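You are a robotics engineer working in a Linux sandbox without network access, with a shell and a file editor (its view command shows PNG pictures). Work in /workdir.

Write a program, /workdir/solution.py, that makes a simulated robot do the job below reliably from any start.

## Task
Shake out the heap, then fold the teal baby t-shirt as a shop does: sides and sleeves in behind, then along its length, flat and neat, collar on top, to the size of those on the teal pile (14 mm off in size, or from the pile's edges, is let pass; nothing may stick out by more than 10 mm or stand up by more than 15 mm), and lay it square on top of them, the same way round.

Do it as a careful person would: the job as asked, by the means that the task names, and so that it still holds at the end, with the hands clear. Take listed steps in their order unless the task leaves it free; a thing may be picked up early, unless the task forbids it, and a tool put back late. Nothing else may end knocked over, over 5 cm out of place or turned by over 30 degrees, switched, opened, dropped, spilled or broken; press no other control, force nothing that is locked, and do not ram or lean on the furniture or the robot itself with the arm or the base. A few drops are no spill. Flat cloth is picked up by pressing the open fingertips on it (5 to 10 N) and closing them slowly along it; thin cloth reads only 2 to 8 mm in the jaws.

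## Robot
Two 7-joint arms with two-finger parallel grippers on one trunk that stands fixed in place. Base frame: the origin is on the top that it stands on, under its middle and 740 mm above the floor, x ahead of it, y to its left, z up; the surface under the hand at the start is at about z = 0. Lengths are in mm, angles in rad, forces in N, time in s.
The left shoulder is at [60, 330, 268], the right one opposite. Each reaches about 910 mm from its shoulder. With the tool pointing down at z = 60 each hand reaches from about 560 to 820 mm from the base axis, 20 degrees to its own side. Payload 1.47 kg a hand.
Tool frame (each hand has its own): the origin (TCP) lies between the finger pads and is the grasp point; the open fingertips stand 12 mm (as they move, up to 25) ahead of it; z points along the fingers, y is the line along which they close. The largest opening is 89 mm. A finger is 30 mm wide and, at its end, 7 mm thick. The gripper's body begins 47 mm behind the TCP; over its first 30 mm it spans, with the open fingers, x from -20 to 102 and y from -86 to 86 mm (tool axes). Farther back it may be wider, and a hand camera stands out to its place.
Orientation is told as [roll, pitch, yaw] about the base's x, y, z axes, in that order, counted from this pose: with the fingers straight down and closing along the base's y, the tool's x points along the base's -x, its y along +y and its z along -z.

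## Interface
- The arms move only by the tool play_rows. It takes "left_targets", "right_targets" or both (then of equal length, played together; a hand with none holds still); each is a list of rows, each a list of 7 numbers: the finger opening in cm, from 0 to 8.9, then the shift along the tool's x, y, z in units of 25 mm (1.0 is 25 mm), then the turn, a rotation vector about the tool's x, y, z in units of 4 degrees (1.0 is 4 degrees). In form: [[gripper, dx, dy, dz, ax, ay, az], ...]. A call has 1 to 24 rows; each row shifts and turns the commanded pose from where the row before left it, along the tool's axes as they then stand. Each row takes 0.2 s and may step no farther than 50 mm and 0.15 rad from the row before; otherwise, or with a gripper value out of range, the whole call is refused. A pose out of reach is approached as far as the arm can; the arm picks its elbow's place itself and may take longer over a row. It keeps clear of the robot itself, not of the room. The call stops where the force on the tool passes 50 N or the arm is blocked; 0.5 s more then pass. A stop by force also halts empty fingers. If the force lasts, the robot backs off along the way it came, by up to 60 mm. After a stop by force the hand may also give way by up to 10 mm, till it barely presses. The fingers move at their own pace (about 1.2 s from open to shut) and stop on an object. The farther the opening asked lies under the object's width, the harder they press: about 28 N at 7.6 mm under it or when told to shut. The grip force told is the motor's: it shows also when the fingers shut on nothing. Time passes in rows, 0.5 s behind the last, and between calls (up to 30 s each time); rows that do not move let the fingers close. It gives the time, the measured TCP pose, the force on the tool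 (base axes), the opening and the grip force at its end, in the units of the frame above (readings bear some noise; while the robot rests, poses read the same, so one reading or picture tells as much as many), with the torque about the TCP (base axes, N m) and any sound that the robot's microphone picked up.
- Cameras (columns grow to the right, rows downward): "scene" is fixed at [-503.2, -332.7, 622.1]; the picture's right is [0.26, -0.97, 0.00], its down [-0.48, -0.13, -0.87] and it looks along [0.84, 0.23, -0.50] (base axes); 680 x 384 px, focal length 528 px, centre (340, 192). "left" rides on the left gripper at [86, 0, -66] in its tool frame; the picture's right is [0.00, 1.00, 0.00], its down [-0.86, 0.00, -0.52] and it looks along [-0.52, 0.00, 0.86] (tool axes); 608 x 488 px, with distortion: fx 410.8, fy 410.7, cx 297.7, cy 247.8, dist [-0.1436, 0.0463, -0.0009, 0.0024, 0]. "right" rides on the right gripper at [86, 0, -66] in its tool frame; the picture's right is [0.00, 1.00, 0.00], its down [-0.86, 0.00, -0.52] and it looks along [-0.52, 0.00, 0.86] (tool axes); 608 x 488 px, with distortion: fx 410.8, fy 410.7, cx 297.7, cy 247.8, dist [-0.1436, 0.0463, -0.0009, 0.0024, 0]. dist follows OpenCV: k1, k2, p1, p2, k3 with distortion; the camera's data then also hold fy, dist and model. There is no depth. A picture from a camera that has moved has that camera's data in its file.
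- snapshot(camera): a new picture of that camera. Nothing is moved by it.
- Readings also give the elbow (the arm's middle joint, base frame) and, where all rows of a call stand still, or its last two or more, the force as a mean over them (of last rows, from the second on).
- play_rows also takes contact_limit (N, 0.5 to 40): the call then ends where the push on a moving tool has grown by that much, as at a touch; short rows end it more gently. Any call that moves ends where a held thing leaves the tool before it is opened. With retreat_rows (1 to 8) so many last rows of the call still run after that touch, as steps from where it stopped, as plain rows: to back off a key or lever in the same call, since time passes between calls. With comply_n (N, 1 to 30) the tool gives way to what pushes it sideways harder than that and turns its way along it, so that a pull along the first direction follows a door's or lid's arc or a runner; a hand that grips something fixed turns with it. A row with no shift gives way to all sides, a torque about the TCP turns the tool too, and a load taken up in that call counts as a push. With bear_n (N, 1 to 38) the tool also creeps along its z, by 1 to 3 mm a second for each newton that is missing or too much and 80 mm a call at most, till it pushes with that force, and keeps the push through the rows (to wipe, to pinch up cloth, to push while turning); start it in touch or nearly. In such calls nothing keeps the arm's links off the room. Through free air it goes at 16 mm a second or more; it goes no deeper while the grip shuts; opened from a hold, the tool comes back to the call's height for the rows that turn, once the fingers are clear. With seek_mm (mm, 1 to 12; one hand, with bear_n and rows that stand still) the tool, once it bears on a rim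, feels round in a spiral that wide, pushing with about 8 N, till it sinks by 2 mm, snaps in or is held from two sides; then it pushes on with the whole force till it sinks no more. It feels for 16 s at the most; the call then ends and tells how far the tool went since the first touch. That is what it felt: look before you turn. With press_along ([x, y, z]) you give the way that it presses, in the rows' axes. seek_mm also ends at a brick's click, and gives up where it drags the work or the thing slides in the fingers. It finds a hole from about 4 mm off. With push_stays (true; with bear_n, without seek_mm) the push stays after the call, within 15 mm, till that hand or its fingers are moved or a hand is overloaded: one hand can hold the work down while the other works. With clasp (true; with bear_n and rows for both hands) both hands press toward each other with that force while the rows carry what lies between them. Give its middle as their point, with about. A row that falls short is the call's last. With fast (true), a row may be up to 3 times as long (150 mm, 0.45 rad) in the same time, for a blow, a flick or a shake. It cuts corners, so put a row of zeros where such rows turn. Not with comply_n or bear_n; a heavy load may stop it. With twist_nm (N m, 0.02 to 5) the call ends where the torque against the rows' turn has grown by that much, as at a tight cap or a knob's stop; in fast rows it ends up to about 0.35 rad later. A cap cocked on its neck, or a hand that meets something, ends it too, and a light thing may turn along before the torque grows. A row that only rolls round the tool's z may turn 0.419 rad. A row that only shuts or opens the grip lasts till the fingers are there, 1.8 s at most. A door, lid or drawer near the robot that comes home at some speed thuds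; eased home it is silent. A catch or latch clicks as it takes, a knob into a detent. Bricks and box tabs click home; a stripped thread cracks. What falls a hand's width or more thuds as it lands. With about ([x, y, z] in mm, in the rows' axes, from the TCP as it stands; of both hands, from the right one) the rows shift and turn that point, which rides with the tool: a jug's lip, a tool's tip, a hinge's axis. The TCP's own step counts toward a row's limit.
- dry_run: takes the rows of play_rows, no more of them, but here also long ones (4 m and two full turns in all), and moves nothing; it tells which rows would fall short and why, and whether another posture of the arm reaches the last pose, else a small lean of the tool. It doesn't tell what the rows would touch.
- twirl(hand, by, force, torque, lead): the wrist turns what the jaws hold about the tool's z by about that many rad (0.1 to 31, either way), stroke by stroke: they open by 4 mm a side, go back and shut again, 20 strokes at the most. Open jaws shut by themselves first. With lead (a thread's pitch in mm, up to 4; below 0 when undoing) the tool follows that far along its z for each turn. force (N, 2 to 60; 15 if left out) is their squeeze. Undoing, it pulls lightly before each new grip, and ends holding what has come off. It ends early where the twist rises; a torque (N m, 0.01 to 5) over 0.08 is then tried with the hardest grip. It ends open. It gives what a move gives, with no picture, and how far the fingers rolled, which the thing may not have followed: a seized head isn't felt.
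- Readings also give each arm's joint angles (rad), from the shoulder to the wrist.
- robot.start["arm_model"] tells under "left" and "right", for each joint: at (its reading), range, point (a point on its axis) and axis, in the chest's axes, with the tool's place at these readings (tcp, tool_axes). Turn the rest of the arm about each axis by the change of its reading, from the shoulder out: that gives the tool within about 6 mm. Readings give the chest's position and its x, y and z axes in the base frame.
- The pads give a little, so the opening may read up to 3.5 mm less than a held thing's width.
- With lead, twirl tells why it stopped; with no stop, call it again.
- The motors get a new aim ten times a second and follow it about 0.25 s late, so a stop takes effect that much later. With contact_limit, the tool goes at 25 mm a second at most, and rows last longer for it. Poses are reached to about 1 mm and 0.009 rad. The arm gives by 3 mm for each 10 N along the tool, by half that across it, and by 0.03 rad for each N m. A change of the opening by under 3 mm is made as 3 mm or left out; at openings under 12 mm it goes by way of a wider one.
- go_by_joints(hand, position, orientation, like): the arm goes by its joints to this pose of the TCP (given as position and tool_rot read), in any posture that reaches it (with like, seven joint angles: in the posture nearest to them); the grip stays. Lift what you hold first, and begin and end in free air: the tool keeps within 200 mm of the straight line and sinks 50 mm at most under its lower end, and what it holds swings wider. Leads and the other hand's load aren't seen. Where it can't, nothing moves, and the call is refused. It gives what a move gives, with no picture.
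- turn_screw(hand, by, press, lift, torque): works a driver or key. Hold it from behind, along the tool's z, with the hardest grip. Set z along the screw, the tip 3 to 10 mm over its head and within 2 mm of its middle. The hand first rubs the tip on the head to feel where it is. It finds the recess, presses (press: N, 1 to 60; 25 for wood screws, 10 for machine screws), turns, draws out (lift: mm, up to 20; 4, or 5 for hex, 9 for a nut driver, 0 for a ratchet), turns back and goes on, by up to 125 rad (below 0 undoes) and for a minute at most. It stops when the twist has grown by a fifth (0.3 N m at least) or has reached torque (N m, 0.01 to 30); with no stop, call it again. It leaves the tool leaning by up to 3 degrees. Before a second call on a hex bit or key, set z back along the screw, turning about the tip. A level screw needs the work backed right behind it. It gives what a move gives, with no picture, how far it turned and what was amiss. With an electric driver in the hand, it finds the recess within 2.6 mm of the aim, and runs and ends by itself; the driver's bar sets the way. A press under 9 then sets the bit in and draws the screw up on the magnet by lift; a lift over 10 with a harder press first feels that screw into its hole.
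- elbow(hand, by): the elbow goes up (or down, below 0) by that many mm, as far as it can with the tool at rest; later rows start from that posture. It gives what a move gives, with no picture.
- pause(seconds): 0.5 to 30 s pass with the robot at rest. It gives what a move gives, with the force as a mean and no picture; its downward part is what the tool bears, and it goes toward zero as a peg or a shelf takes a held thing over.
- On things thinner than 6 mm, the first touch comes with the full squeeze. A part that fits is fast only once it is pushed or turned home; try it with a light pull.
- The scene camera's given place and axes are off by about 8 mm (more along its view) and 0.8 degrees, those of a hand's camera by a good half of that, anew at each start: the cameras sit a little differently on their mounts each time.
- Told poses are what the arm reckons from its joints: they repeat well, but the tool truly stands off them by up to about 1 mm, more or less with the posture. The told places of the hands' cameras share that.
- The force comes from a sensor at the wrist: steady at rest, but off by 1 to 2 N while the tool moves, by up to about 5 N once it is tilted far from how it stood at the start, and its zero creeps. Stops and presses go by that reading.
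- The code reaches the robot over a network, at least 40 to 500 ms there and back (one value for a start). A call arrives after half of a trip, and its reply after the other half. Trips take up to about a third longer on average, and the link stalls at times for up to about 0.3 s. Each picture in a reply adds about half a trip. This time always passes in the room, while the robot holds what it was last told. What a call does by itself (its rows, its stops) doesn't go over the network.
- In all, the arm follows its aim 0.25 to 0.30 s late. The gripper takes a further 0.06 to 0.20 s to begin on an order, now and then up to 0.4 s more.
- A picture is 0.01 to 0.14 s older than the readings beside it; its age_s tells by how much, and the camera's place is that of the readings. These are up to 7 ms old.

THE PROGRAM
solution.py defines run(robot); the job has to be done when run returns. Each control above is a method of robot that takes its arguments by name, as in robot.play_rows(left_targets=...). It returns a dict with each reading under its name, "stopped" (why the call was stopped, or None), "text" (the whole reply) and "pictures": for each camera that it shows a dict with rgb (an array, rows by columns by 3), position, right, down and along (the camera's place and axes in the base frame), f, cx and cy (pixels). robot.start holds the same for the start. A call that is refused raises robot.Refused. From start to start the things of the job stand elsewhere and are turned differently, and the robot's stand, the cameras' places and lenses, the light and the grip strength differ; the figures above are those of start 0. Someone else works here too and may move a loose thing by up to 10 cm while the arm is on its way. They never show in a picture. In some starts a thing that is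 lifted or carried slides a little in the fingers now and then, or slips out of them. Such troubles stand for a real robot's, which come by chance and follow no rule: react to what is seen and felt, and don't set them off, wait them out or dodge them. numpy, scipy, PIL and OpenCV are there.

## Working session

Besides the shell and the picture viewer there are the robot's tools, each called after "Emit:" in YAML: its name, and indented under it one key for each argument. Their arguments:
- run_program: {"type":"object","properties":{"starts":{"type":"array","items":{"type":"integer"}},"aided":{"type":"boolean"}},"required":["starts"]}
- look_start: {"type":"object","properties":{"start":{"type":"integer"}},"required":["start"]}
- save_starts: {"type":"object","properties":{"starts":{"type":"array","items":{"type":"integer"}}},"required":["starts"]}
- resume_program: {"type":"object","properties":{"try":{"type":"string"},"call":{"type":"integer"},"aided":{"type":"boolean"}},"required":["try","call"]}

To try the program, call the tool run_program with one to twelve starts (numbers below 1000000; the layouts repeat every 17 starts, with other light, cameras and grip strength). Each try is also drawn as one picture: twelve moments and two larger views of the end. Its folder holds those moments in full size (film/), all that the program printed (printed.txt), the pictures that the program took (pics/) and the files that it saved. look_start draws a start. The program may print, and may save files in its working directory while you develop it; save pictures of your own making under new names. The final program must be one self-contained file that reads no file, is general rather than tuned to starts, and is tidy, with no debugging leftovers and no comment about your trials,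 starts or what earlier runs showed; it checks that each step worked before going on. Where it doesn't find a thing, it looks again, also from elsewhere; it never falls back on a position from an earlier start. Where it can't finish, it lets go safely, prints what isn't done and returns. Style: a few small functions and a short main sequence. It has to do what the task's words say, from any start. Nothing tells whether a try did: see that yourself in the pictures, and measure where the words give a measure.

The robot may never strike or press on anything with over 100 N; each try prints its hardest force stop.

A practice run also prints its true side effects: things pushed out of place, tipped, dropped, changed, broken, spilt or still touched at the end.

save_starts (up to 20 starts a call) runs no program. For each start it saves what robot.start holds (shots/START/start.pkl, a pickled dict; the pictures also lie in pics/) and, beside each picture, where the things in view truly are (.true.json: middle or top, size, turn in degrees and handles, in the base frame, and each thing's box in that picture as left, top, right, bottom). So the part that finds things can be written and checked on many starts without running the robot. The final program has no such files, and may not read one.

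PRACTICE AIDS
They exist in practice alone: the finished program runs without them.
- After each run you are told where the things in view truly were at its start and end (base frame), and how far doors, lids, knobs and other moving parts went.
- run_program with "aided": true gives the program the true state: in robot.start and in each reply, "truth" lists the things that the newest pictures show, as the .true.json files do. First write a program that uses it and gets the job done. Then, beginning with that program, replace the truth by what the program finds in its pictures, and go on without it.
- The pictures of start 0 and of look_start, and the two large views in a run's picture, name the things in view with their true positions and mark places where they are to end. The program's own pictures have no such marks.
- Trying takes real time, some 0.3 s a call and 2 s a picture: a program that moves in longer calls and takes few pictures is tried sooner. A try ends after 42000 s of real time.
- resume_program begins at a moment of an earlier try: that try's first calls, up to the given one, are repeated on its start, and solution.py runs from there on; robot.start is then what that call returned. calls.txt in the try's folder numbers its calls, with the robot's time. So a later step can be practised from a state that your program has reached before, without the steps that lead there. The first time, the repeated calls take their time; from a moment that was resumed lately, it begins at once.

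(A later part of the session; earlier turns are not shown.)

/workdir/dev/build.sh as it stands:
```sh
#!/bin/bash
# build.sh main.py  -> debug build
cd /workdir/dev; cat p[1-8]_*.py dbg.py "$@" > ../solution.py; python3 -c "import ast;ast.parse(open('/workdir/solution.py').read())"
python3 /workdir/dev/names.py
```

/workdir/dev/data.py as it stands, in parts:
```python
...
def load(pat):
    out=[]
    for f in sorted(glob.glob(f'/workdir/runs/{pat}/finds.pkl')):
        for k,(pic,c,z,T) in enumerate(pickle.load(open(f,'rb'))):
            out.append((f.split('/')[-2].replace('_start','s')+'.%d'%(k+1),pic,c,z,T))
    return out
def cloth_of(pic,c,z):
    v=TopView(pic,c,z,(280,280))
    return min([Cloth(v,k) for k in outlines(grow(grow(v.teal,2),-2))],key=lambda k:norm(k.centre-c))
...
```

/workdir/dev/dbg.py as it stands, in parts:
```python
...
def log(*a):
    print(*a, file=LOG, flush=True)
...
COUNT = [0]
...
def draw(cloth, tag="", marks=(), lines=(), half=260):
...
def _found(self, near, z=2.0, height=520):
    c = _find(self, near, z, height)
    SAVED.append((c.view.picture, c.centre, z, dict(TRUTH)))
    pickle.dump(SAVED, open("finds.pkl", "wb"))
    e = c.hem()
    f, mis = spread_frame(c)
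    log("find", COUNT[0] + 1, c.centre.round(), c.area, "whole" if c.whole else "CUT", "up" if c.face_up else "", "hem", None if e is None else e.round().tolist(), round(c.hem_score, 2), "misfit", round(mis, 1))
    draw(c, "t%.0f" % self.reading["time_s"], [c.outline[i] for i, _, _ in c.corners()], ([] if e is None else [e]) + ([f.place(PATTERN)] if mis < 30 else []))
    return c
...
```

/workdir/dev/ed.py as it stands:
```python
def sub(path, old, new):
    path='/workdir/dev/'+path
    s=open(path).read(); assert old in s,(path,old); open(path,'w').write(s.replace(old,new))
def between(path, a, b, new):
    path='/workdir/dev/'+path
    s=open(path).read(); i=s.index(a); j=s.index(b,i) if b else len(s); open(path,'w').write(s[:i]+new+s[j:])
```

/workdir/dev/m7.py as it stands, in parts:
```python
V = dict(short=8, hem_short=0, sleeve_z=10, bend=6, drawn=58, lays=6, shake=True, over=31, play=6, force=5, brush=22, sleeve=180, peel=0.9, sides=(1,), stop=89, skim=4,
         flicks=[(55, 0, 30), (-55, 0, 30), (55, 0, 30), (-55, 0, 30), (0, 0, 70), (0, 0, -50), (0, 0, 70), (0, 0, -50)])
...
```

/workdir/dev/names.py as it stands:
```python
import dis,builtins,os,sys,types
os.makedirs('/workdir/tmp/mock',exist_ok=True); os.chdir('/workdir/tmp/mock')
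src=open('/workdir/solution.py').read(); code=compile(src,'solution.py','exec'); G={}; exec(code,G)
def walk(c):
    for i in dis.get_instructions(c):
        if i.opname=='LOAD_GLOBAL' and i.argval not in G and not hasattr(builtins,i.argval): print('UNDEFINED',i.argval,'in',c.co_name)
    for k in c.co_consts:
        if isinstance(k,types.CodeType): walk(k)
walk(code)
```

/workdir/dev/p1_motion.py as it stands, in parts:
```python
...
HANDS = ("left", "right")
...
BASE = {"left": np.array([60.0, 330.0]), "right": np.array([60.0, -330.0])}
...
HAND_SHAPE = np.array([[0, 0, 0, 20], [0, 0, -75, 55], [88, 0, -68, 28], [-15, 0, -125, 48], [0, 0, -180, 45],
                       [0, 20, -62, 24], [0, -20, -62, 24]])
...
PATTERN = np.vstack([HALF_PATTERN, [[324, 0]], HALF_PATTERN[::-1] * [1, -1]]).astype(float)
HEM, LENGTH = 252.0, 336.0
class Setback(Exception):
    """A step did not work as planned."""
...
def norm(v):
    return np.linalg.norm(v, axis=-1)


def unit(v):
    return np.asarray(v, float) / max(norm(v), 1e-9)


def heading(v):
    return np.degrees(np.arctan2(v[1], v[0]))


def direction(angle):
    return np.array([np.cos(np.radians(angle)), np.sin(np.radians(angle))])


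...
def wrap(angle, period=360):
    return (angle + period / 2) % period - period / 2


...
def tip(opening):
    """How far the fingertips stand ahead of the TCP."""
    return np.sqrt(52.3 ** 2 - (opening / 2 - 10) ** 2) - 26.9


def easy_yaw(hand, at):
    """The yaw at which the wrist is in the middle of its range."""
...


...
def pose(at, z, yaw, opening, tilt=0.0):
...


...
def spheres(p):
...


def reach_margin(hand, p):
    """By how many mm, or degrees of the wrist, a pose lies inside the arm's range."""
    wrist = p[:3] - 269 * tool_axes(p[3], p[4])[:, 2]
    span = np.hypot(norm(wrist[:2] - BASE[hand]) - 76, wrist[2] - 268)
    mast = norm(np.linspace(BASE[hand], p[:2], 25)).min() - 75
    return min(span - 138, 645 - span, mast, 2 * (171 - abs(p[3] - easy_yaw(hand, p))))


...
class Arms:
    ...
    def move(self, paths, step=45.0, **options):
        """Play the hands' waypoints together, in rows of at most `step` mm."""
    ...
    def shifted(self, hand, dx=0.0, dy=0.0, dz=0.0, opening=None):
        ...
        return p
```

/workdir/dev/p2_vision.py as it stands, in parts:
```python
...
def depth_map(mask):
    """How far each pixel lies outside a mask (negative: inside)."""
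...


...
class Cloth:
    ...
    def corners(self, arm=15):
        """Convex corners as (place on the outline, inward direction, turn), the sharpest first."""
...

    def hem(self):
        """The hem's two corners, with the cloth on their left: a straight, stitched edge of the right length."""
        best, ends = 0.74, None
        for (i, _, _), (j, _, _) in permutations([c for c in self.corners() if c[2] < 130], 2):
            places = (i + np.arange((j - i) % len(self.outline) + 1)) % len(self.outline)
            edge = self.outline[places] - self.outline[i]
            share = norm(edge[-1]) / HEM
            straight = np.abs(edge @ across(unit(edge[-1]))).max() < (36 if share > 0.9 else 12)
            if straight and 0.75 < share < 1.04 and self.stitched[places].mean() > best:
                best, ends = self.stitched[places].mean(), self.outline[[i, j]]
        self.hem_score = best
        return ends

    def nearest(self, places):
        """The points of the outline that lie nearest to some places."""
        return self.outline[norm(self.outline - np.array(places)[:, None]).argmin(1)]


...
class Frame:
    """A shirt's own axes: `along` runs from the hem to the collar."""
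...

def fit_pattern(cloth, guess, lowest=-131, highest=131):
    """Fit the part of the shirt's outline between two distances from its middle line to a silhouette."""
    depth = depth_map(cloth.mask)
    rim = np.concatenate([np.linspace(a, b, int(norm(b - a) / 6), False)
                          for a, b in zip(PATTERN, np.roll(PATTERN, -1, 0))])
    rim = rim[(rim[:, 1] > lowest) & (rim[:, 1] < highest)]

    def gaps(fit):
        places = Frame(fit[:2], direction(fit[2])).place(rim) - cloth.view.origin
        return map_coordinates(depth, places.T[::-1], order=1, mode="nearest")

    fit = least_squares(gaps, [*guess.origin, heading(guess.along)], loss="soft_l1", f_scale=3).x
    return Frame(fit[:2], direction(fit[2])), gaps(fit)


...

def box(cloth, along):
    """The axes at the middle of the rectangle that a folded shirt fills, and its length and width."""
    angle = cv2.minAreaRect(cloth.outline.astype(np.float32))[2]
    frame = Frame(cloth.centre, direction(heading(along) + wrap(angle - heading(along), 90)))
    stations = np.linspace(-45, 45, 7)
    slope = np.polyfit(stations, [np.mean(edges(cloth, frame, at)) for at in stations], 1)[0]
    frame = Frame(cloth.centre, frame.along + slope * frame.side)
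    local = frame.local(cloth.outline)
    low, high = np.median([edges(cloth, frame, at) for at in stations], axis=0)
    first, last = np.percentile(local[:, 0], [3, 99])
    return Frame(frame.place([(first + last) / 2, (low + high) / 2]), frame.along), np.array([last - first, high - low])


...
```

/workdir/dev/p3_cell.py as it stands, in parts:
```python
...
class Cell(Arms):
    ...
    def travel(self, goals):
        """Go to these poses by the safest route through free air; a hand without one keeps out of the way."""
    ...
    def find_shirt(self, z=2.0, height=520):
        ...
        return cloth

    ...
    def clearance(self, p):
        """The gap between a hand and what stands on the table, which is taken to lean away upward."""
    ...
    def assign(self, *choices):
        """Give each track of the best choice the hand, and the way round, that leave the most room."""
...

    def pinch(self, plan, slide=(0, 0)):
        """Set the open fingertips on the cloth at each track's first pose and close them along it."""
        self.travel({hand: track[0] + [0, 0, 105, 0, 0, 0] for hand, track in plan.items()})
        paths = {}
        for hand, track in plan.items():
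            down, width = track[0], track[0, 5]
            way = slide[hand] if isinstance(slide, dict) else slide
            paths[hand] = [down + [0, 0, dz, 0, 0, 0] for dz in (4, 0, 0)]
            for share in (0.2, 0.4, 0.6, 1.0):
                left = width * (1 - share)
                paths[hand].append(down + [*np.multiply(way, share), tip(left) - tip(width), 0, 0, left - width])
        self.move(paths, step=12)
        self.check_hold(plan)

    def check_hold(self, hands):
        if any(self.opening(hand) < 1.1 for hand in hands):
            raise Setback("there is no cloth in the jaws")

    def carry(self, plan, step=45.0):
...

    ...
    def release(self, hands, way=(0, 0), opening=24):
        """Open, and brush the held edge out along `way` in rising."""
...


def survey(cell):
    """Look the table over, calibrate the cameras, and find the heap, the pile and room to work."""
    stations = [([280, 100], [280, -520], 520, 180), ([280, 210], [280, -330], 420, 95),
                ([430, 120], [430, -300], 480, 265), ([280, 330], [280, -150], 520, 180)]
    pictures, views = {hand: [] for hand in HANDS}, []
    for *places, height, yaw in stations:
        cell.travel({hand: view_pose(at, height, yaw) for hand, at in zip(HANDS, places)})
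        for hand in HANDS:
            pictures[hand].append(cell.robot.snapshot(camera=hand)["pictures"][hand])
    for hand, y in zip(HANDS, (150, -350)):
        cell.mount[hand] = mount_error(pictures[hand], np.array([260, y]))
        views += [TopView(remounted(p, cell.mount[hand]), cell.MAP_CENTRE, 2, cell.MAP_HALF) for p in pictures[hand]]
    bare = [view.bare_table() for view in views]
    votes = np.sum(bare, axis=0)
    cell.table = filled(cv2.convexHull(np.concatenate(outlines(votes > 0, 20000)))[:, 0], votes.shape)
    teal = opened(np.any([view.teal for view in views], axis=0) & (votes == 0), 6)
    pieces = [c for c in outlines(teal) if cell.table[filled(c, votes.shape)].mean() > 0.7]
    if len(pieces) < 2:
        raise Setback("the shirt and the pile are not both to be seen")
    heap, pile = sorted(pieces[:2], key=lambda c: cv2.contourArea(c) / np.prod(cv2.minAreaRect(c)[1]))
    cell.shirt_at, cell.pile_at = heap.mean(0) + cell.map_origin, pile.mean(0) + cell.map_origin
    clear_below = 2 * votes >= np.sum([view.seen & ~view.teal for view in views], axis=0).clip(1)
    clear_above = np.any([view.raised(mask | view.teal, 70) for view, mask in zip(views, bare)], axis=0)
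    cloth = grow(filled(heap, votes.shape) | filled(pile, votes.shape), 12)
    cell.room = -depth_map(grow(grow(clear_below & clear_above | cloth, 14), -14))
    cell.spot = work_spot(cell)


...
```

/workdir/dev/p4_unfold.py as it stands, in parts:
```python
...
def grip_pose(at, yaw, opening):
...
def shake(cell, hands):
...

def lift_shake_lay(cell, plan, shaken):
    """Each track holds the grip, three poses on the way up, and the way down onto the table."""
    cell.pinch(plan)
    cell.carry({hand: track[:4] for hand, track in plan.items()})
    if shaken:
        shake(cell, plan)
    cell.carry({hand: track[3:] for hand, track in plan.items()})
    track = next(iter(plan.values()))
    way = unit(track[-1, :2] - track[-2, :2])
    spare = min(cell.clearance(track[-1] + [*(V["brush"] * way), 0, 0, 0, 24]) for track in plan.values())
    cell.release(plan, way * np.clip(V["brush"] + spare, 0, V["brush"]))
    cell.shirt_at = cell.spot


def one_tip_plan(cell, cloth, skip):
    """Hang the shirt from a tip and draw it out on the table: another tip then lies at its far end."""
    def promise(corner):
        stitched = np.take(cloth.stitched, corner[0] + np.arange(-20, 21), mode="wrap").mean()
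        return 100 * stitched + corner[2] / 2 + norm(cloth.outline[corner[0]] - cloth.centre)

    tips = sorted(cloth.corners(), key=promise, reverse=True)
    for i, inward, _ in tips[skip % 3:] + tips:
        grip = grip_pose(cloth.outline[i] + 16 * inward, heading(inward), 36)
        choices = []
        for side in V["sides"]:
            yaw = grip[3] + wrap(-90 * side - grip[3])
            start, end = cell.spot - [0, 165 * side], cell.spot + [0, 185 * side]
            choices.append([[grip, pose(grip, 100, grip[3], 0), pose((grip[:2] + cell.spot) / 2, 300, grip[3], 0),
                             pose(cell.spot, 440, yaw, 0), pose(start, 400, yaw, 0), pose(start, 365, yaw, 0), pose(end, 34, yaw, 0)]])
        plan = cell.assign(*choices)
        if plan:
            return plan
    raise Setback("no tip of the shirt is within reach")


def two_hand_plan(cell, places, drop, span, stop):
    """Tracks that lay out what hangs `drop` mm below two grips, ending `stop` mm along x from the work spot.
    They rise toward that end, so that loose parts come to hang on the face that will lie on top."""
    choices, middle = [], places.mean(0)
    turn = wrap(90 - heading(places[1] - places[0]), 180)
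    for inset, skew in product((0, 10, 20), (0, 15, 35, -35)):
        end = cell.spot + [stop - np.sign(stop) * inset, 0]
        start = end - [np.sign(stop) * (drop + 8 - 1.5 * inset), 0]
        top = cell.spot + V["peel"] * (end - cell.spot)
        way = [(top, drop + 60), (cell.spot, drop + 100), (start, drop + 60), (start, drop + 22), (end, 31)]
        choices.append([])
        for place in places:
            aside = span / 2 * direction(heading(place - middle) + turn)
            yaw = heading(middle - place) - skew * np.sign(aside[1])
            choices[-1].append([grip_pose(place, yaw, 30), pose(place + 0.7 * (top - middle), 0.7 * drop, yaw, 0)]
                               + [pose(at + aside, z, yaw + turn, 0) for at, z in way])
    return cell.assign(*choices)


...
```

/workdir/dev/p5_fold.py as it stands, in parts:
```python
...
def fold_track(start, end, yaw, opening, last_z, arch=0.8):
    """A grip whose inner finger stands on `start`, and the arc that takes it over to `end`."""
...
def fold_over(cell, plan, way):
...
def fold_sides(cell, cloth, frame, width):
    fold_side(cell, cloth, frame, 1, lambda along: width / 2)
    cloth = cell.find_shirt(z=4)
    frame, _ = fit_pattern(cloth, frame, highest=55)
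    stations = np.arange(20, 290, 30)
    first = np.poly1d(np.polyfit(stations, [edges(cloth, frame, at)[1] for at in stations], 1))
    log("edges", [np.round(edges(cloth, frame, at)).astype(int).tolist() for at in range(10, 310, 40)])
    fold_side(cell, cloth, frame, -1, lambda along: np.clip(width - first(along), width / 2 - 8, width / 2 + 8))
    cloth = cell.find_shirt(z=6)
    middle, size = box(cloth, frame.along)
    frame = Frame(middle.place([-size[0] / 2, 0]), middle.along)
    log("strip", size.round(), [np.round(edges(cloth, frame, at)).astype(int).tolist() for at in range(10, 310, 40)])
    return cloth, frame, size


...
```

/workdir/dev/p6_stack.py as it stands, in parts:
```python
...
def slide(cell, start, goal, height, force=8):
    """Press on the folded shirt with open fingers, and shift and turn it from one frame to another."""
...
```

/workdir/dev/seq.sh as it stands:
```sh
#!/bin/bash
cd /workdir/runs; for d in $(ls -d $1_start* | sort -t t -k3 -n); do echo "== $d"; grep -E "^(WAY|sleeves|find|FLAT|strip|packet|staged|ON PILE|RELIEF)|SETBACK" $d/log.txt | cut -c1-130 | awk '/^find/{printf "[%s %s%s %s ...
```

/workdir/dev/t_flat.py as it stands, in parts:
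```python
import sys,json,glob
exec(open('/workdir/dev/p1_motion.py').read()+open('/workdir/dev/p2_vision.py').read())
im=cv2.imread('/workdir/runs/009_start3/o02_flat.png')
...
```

```bash
cd /workdir/dev
python3 - <<'E'
from ed import *
# motion: other arm's base is wider
sub('p1_motion.py','''    mast = norm(np.linspace(BASE[hand], p[:2], 25)).min() - 75
    return min(span - 138, 645 - span, mast, 2 * (171 - abs(p[3] - easy_yaw(hand, p))))''','''    mast = norm(np.linspace(BASE[hand], p[:2], 25)).min() - 75
    other = (norm(spheres(p)[:, :2] - BASE[hand] * [1, -1]) - HAND_SHAPE[:, 3]).min() - 125
    return min(span - 138, 645 - span, mast, other, 2 * (171 - abs(p[3] - easy_yaw(hand, p))))''')
between('p3_cell.py','    def pinch','    def check_hold','''    def pinch(self, plan, slide=None):
        """Set the open fingertips on the cloth at each track's first pose, and close them while they slide along it."""
        self.travel({hand: track[0] + [0, 0, 105, 0, 0, 0] for hand, track in plan.items()})
        paths = {}
        for hand, track in plan.items():
            down, width = track[0], track[0, 5]
            way = 8 * unit(self.shirt_at - down[:2]) if slide is None else slide
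            paths[hand] = [down + [0, 0, dz, 0, 0, 0] for dz in (4, 0, 0)]
            for share in (0.2, 0.4, 0.6, 1.0):
                left = width * (1 - share)
                paths[hand].append(down + [*(share * way), tip(left) - tip(width), 0, 0, left - width])
        self.move(paths, step=12)
        self.check_hold(plan)

''')
between('p2_vision.py','def fit_pattern','def box(','''def fit_pattern(cloth, guess, length=LENGTH, left=131):
    """Fit the shirt's outline, without its sleeves and up to a distance along and to its left, to a silhouette.
    Gives the axes at the middle of the hem, and how far the outline is off."""
    depth = depth_map(cloth.mask)
    rim = np.concatenate([np.linspace(a, b, int(norm(b - a) / 6), False)
                          for a, b in zip(PATTERN, np.roll(PATTERN, -1, 0))])
    rim = rim[(rim[:, 0] <= length) & (rim[:, 1] > -131) & (rim[:, 1] < left)]

    def gaps(fit):
        places = Frame(fit[:2], direction(fit[2])).place(rim) - cloth.view.origin
        return map_coordinates(depth, places.T[::-1], order=1, mode="nearest")

    fit = least_squares(gaps, [*guess.origin, heading(guess.along)], loss="soft_l1", f_scale=3).x
    return Frame(fit[:2], direction(fit[2])), np.percentile(np.abs(gaps(fit)), 92)


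def fit_body(cloth):
    """Fit the part below the armpits, with the hem toward the robot."""
    return fit_pattern(cloth, Frame([np.percentile(cloth.points[:, 0], 2), cloth.centre[1]], [1, 0]), 170)


''')
between('p4_unfold.py','def lift_shake_lay','def one_tip_plan','''def lift_and_lay(cell, plan, slide=None):
    """Each track holds the grip, three poses on the way up, and the way down onto the table."""
    cell.pinch(plan, slide)
    cell.carry({hand: track[:4] for hand, track in plan.items()})
    if slide is None:
        shake(cell, plan)
    cell.carry({hand: track[3:] for hand, track in plan.items()})
    track = next(iter(plan.values()))
    way = unit(track[-1, :2] - track[-2, :2])
    spare = min(cell.clearance(track[-1] + [*(22 * way), 0, 0, 0, 24]) for track in plan.values())
    cell.release(plan, way * np.clip(22 + spare, 0, 22))
    cell.shirt_at = cell.spot


''')
between('p4_unfold.py','def one_tip_plan',None,'''def one_tip_plan(cell, cloth, skip, near=None):
    """Hang the shirt from a tip and draw it out to the left: another tip then lies at its right end."""
    def promise(corner):
        at = cloth.outline[corner[0]]
        stitched = np.take(cloth.stitched, corner[0] + np.arange(-20, 21), mode="wrap").mean()
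        return 100 * stitched + corner[2] / 2 + norm(at - cloth.centre) if near is None else -norm(at - near)

    tips = sorted(cloth.corners(), key=promise, reverse=True)
    for i, inward, _ in tips[skip % 3:] + tips:
        grip = grip_pose(cloth.outline[i] + 16 * inward, heading(inward), 36)
        start, end, choices = cell.spot - [0, 165], cell.spot + [0, 185], []
        for yaw in grip[3] + wrap(270 - grip[3]) + np.array([0, 180, -180]):
            choices.append([[grip, pose(grip, 100, grip[3], 0), pose((grip[:2] + cell.spot) / 2, 300, grip[3], 0),
                             pose(cell.spot, 440, yaw, 0), pose(start, 400, yaw, 0), pose(start, 365, yaw, 0), pose(end, 34, yaw, 0)]])
        plan = cell.assign(choices[0]) or cell.assign(*choices[1:])
        if plan:
            return plan
    raise Setback("no tip of the shirt is within reach")


def two_hand_plan(cell, places, drop, span, start, end):
    """Tracks that lay out what hangs `drop` mm below two grips, along x between two distances from the work spot."""
    choices, middle = [], places.mean(0)
    turn = wrap(90 - heading(places[1] - places[0]), 180)
    for inset, skew in product((0, 10, 20), (0, 15, 35, -35)):
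        first, last = (cell.spot + [x - np.sign(x) * inset / 2, 0] for x in (start, end))
        top = cell.spot + V["peel"] * (last - cell.spot)
        way = [(top, drop + 60), (cell.spot, drop + 100), (first, drop + 60), (first, drop + 22), (last, 31)]
        choices.append([])
        for place in places:
            aside = span / 2 * direction(heading(place - middle) + turn)
            yaw = heading(middle - place) - skew * np.sign(aside[1])
            choices[-1].append([grip_pose(place, yaw, 30), pose(place + 0.7 * (top - middle), 0.7 * drop, yaw, 0)]
                               + [pose(at + aside, z, yaw + turn, 0) for at, z in way])
    return cell.assign(*choices)


def two_tips_plan(cell, cloth, held):
    """Take the tip that hung lowest from the last grips, and the tip that lies farthest from it."""
    hull = cv2.convexHull(cloth.outline.astype(np.float32))[:, 0]
    reach = norm(hull[:, None] - held)
    lowest = hull[np.argmax(reach.sum(1) * (reach.min(1) > 110))]
    tips = lowest, hull[norm(hull - lowest).argmax()]
    places = np.array([at + 13 * unit(cloth.points[norm(cloth.points - at) < 40].mean(0) - at) for at in tips])
    span = norm(places[1] - places[0])
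    return two_hand_plan(cell, places, 238, span, -168, 72) if span > 200 else None


def lay_by_hem(cell, cloth, frame):
    """Lift the shirt by its hem and draw it toward the robot again."""
    places = cloth.nearest(frame.place([[-20, 146], [-20, -146]])) + 13 * np.outer([-1, 1], frame.side) + 3 * frame.along
    plan = two_hand_plan(cell, places, 318, HEM - 26, 170, -150)
    if not plan:
        raise Setback("there is no room to take the hem")
    lift_and_lay(cell, plan, 15 * frame.along)


def turn_collar(cell, frame, crease):
    """Turn back the shoulders, which have flopped onto the shirt; the fingers skim over the layers under them."""
    choices = []
    for end in (297, 287, 277):
        choices.append([fold_track(frame.place([2 * crease - 298, side]), frame.place([end, side]), heading(frame.side), 40, 7)
                        for side in (V["shoulder"], -V["shoulder"])])
        for track in choices[-1]:
            track[0][2] += V["skim"]
    plan = cell.assign(*choices)
    if not plan:
        raise Setback("there is no room to turn the collar back")
    fold_over(cell, plan, frame.along)


def spread_face_down(cell):
    """Shake the shirt out until it lies flat with its print underneath and its hem toward the robot."""
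    done, held = ["none"], None
    for attempt in range(V["lays"]):
        cloth = cell.find_shirt()
        body, body_misfit = fit_body(cloth)
        frame, misfit = fit_pattern(cloth, body)
        local = body.local(cloth.outline)
        crease = np.median(np.sort(local[np.abs(local[:, 1]) < 50, 0])[-45:])
        log("sleeves", np.abs(np.percentile(local[:, 1], [0, 100])).round(), round(body_misfit), round(misfit), round(crease))
        try:
            if body_misfit < 12 and not cloth.face_up:
                if misfit < 12:
                    return cloth, frame
                if 215 < crease < 275 and done[-1] != "collar":
                    done.append("collar")
                    log("WAY collar")
                    turn_collar(cell, body, crease)
                    continue
                if done[-1] != "hem":
                    done.append("hem")
                    log("WAY hem")
                    lay_by_hem(cell, cloth, body)
                    continue
            way, plan = "tips", None
            if body_misfit < 12:
                way, plan = "tip", one_tip_plan(cell, cloth, 0, body.place([250, -230 if cloth.face_up else 230]))
            elif done[-1] in ("tip", "tips") and done[-2:] != ["tips"] * 2:
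                plan = two_tips_plan(cell, cloth, held)
            if not plan:
                way, plan = "tip", one_tip_plan(cell, cloth, done.count("tip"))
            done.append(way)
            log("WAY", way)
            held = np.array([track[-1, :2] for track in plan.values()])
            lift_and_lay(cell, plan)
        except Setback as e:
            log("  SETBACK", e)
            cell.let_go()
    raise Setback("the shirt would not spread out flat")
''')
sub('p5_fold.py','fit_pattern(cloth, frame, highest=55)','fit_pattern(cloth, frame, left=55)')
sub('p3_cell.py','''

def survey(cell)''','''
    def let_go(self):
        """After a setback: open the jaws, and rise clear of the table."""
        self.move({hand: [self.shifted(hand, opening=max(self.at[hand][5], 30))] * 3
                   + [self.shifted(hand, dz=max(0, 150 - self.at[hand][2]), opening=max(self.at[hand][5], 30))] for hand in HANDS})


def survey(cell)''')
between('p2_vision.py','    def hem(self)','    def nearest','')
between('dbg.py','    e = c.hem()','    return c\nCell.find','''    f, mis = fit_body(c)
    log("find", COUNT[0] + 1, c.centre.round(), c.area, "whole" if c.whole else "CUT", "up" if c.face_up else "", "hem None misfit", round(mis, 1))
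    draw(c, "t%.0f" % self.reading["time_s"], [c.outline[i] for i, _, _ in c.corners()], [f.place(PATTERN)] if mis < 12 else [])
''')
E
sed -i 's/printf " %s%s%s]", $2,$3,$4; next/printf " %s]", substr($0,9); next/' seq.sh
cat > t_body.py <<'E'
exec(open('/workdir/dev/data.py').read())
for name,pic,c,z,T in load('030_start*'):
    if z>3: continue
    cl=cloth_of(pic,c,z); body,bm=fit_body(cl); f,m=fit_pattern(cl,body); local=body.local(cl.outline)
    crease=np.median(np.sort(local[np.abs(local[:, 1]) < 50, 0])[-45:])
    k=int(name.split('.')[1])
    if bm<20: print(name,round(bm,1),round(m,1),round(crease),body.local(np.array(T['neck'][:2])).round(), round(2*crease-324-4))
    if k==3:
        P=[(round(100*np.take(cl.stitched, i + np.arange(-20, 21), mode="wrap").mean()), round(t/2+norm(cl.outline[i]-cl.centre)), cl.outline[i].round().tolist()) for i,_,t in cl.corners()]
        print('  heap',sorted(P,key=lambda p:-p[0]-p[1])[:3])
E
python3 t_body.py
```

```text
  heap [(73, 148, [212.0, -163.0]), (56, 138, [217.0, -64.0]), (7, 165, [50.0, -38.0])]
030s0.5 6.7 68.4 245 [156.   2.] 162
  heap [(68, 147, [210.0, -165.0]), (46, 138, [216.0, -62.0]), (5, 165, [49.0, -37.0])]
030s1.5 6.5 72.7 242 [158.  -8.] 157
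030s1.6 5.4 24.4 321 [298.  -0.] 315
  heap [(66, 148, [211.0, -166.0]), (39, 137, [216.0, -62.0]), (10, 165, [50.0, -37.0])]
030s10.5 6.0 70.5 241 [156.   5.] 154
030s10.6 14.0 112.4 189 [176.   3.] 50
030s10.8 7.1 65.5 244 [162. -12.] 161
  heap [(66, 147, [211.0, -164.0]), (46, 139, [217.0, -62.0]), (7, 163, [51.0, -37.0])]
030s11.5 7.3 68.5 245 [158.   7.] 162
030s11.6 5.2 8.9 348 [333.   1.] 367
  heap [(73, 148, [211.0, -164.0]), (49, 137, [217.0, -64.0]), (10, 165, [50.0, -36.0])]
030s12.5 6.6 68.4 242 [145.  12.] 157
030s12.6 5.4 29.2 307 [274.  19.] 285
  heap [(73, 147, [210.0, -164.0]), (49, 138, [216.0, -61.0]), (10, 165, [49.0, -36.0])]
030s3.5 5.9 69.9 241 [148.   6.] 155
030s3.6 3.9 25.2 324 [301.  10.] 321
  heap [(71, 146, [209.0, -162.0]), (51, 138, [215.0, -62.0]), (7, 163, [48.0, -38.0])]
030s4.5 7.9 67.0 243 [157.   3.] 157
030s4.6 12.3 114.2 193 [174.  -0.] 58
  heap [(76, 147, [209.0, -164.0]), (49, 137, [215.0, -60.0]), (10, 164, [49.0, -36.0])]
030s5.5 7.7 64.8 247 [156.  -0.] 165
030s5.6 5.5 33.1 311 [277.   7.] 295
  heap [(71, 147, [212.0, -163.0]), (49, 138, [216.0, -61.0]), (5, 164, [50.0, -37.0])]
030s6.5 5.8 69.9 245 [165.  -3.] 162
030s6.6 5.0 6.0 326 [303.   3.] 324
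  heap [(66, 147, [208.0, -166.0]), (46, 137, [215.0, -65.0]), (5, 162, [49.0, -41.0])]
030s7.5 6.5 75.9 239 [159.   3.] 151
030s7.8 5.9 49.8 264 [256.  -5.] 200
  heap [(68, 147, [210.0, -164.0]), (51, 137, [216.0, -64.0]), (7, 165, [49.0, -37.0])]
030s8.5 7.3 64.1 247 [166.  -5.] 166
030s8.6 7.4 7.0 337 [335.   1.] 346
  heap [(76, 148, [211.0, -164.0]), (46, 138, [216.0, -62.0]), (5, 162, [49.0, -40.0])]
030s9.5 6.2 65.5 246 [165.  -6.] 165
030s9.6 4.8 22.1 320 [311.  -5.] 312
```

```bash
cd /workdir/dev; sed -e 's/V.update(.*/V.update(skim=(4.5, 5.5, 6.5)[n % 3], shoulder=(66, 80)[n % 2], speed=(22, 45)[n \/\/ 2 % 2], higher=(0, 20)[n \/\/ 6 % 2])/' -e 's/lays=6/lays=5/' m7.py > m8.py; ./build.sh m8.py; cd /workdir; ls runs/030_start11/pics | grep png | tr '\n' ' '; python3 dev/mock.py 11 030_start11:0~16,17 022_start10:14,15,16,18 025_start10:1,9,8,7 024_start10:12,13,12,13,12,13; grep -v "  mv" tmp/mock/log.txt | cut -c1-200 | tail -52 | head -40
```

```text
000_left.png 000_right.png 000_scene.png 004_left.png 005_right.png 009_left.png 010_right.png 015_left.png 016_right.png 020_left.png 021_right.png 025_right.png 029_right.png 034_right.png 039_right.png 044_right.png 063_left.png 080_left.png 091_left.png 093_left.png 108_left.png 122_left.png t 337.3000000000006 real 27
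survey [ 126.61005199 -104.59272097] [ 225.86097152 -593.30150754] [256.   0.]
find 1 [ 227. -590.] 24696 whole up hem None misfit 56.8
find 2 [ 226. -590.] 26729 whole up hem None misfit 52.8
pile [ 227. -591.] -12 [178. 164.] 37.0
find 3 [ 128. -105.] 21182 whole up hem None misfit 77.0
sleeves [105.  79.] 77 107 154
  assign least 17 {'right': [203.0, -151.0, 25.0, 119.0]}
WAY tip
find 4 [274. -16.] 36385 whole up hem None misfit 35.9
sleeves [185. 209.] 36 102 125
  assign least 27 {'right': [323.0, -181.0, 26.0, 281.0], 'left': [252.0, 188.0, 26.0, 101.0]}
WAY tips
find 5 [231.   2.] 71308 whole  hem None misfit 7.2
sleeves [205. 204.] 7 66 245
WAY collar
  assign least 6 {'left': [272.0, 66.0, 30.0, 269.0], 'right': [269.0, -66.0, 30.0, 89.0]}
find 6 [273. -30.] 78054 whole  hem None misfit 20.5
sleeves [189. 111.] 20 22 349
  assign least 11 {'right': [112.0, -114.0, 25.0, 404.0]}
WAY tip
find 7 [264.   6.] 92966 whole  hem None misfit 5.0
sleeves [164. 205.] 5 10 334
FLAT
  assign least 12 {'left': [336.0, 193.0, 26.0, 180.0], 'right': [136.0, 123.0, 26.0, 180.0]}
find 8 [260. -27.] 71762 whole  hem None misfit 24.4
edges [[-126, 89], [-127, 88], [-128, 83], [-127, 84], [-128, 82], [-156, 81], [-164, 77], [-145, 81]]
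  assign least 15 {'right': [333.0, -150.0, 26.0, 181.0], 'left': [137.0, -120.0, 26.0, 181.0]}
find 9 [256.   2.] 54530 whole  hem None misfit 49.0
strip [341. 162.] [[-89, 89], [-88, 88], [-85, 85], [-83, 83], [-81, 81], [-78, 79], [-79, 77], [-79, 78]]
  assign least -1 {'left': [401.0, 72.0, 25.0, 272.0], 'right': [406.0, -56.0, 25.0, 92.0]}
find 10 [211.  -3.] 28498 whole up hem None misfit 45.8
packet [172. 174.]
  assign least 35 {'left': [209.0, -2.0, 42.0, 92.0]}
find 11 [244. -30.] 28980 whole up hem None misfit 42.3
staged [246. -30.] -4 [173. 177.]
  assign least 7 {'right': [242.0, -107.0, 26.0, 176.0]}
T   piles []
T   piles []
T   piles []
T   piles []
```

```bash
cd /workdir; wc -l dev/p*.py dev/m8.py dev/dbg.py solution.py
```

```text
   218 dev/p1_motion.py
   272 dev/p2_vision.py
   194 dev/p3_cell.py
   137 dev/p4_unfold.py
    74 dev/p5_fold.py
    89 dev/p6_stack.py
    24 dev/m8.py
   103 dev/dbg.py
  1111 solution.py
  2222 total
```

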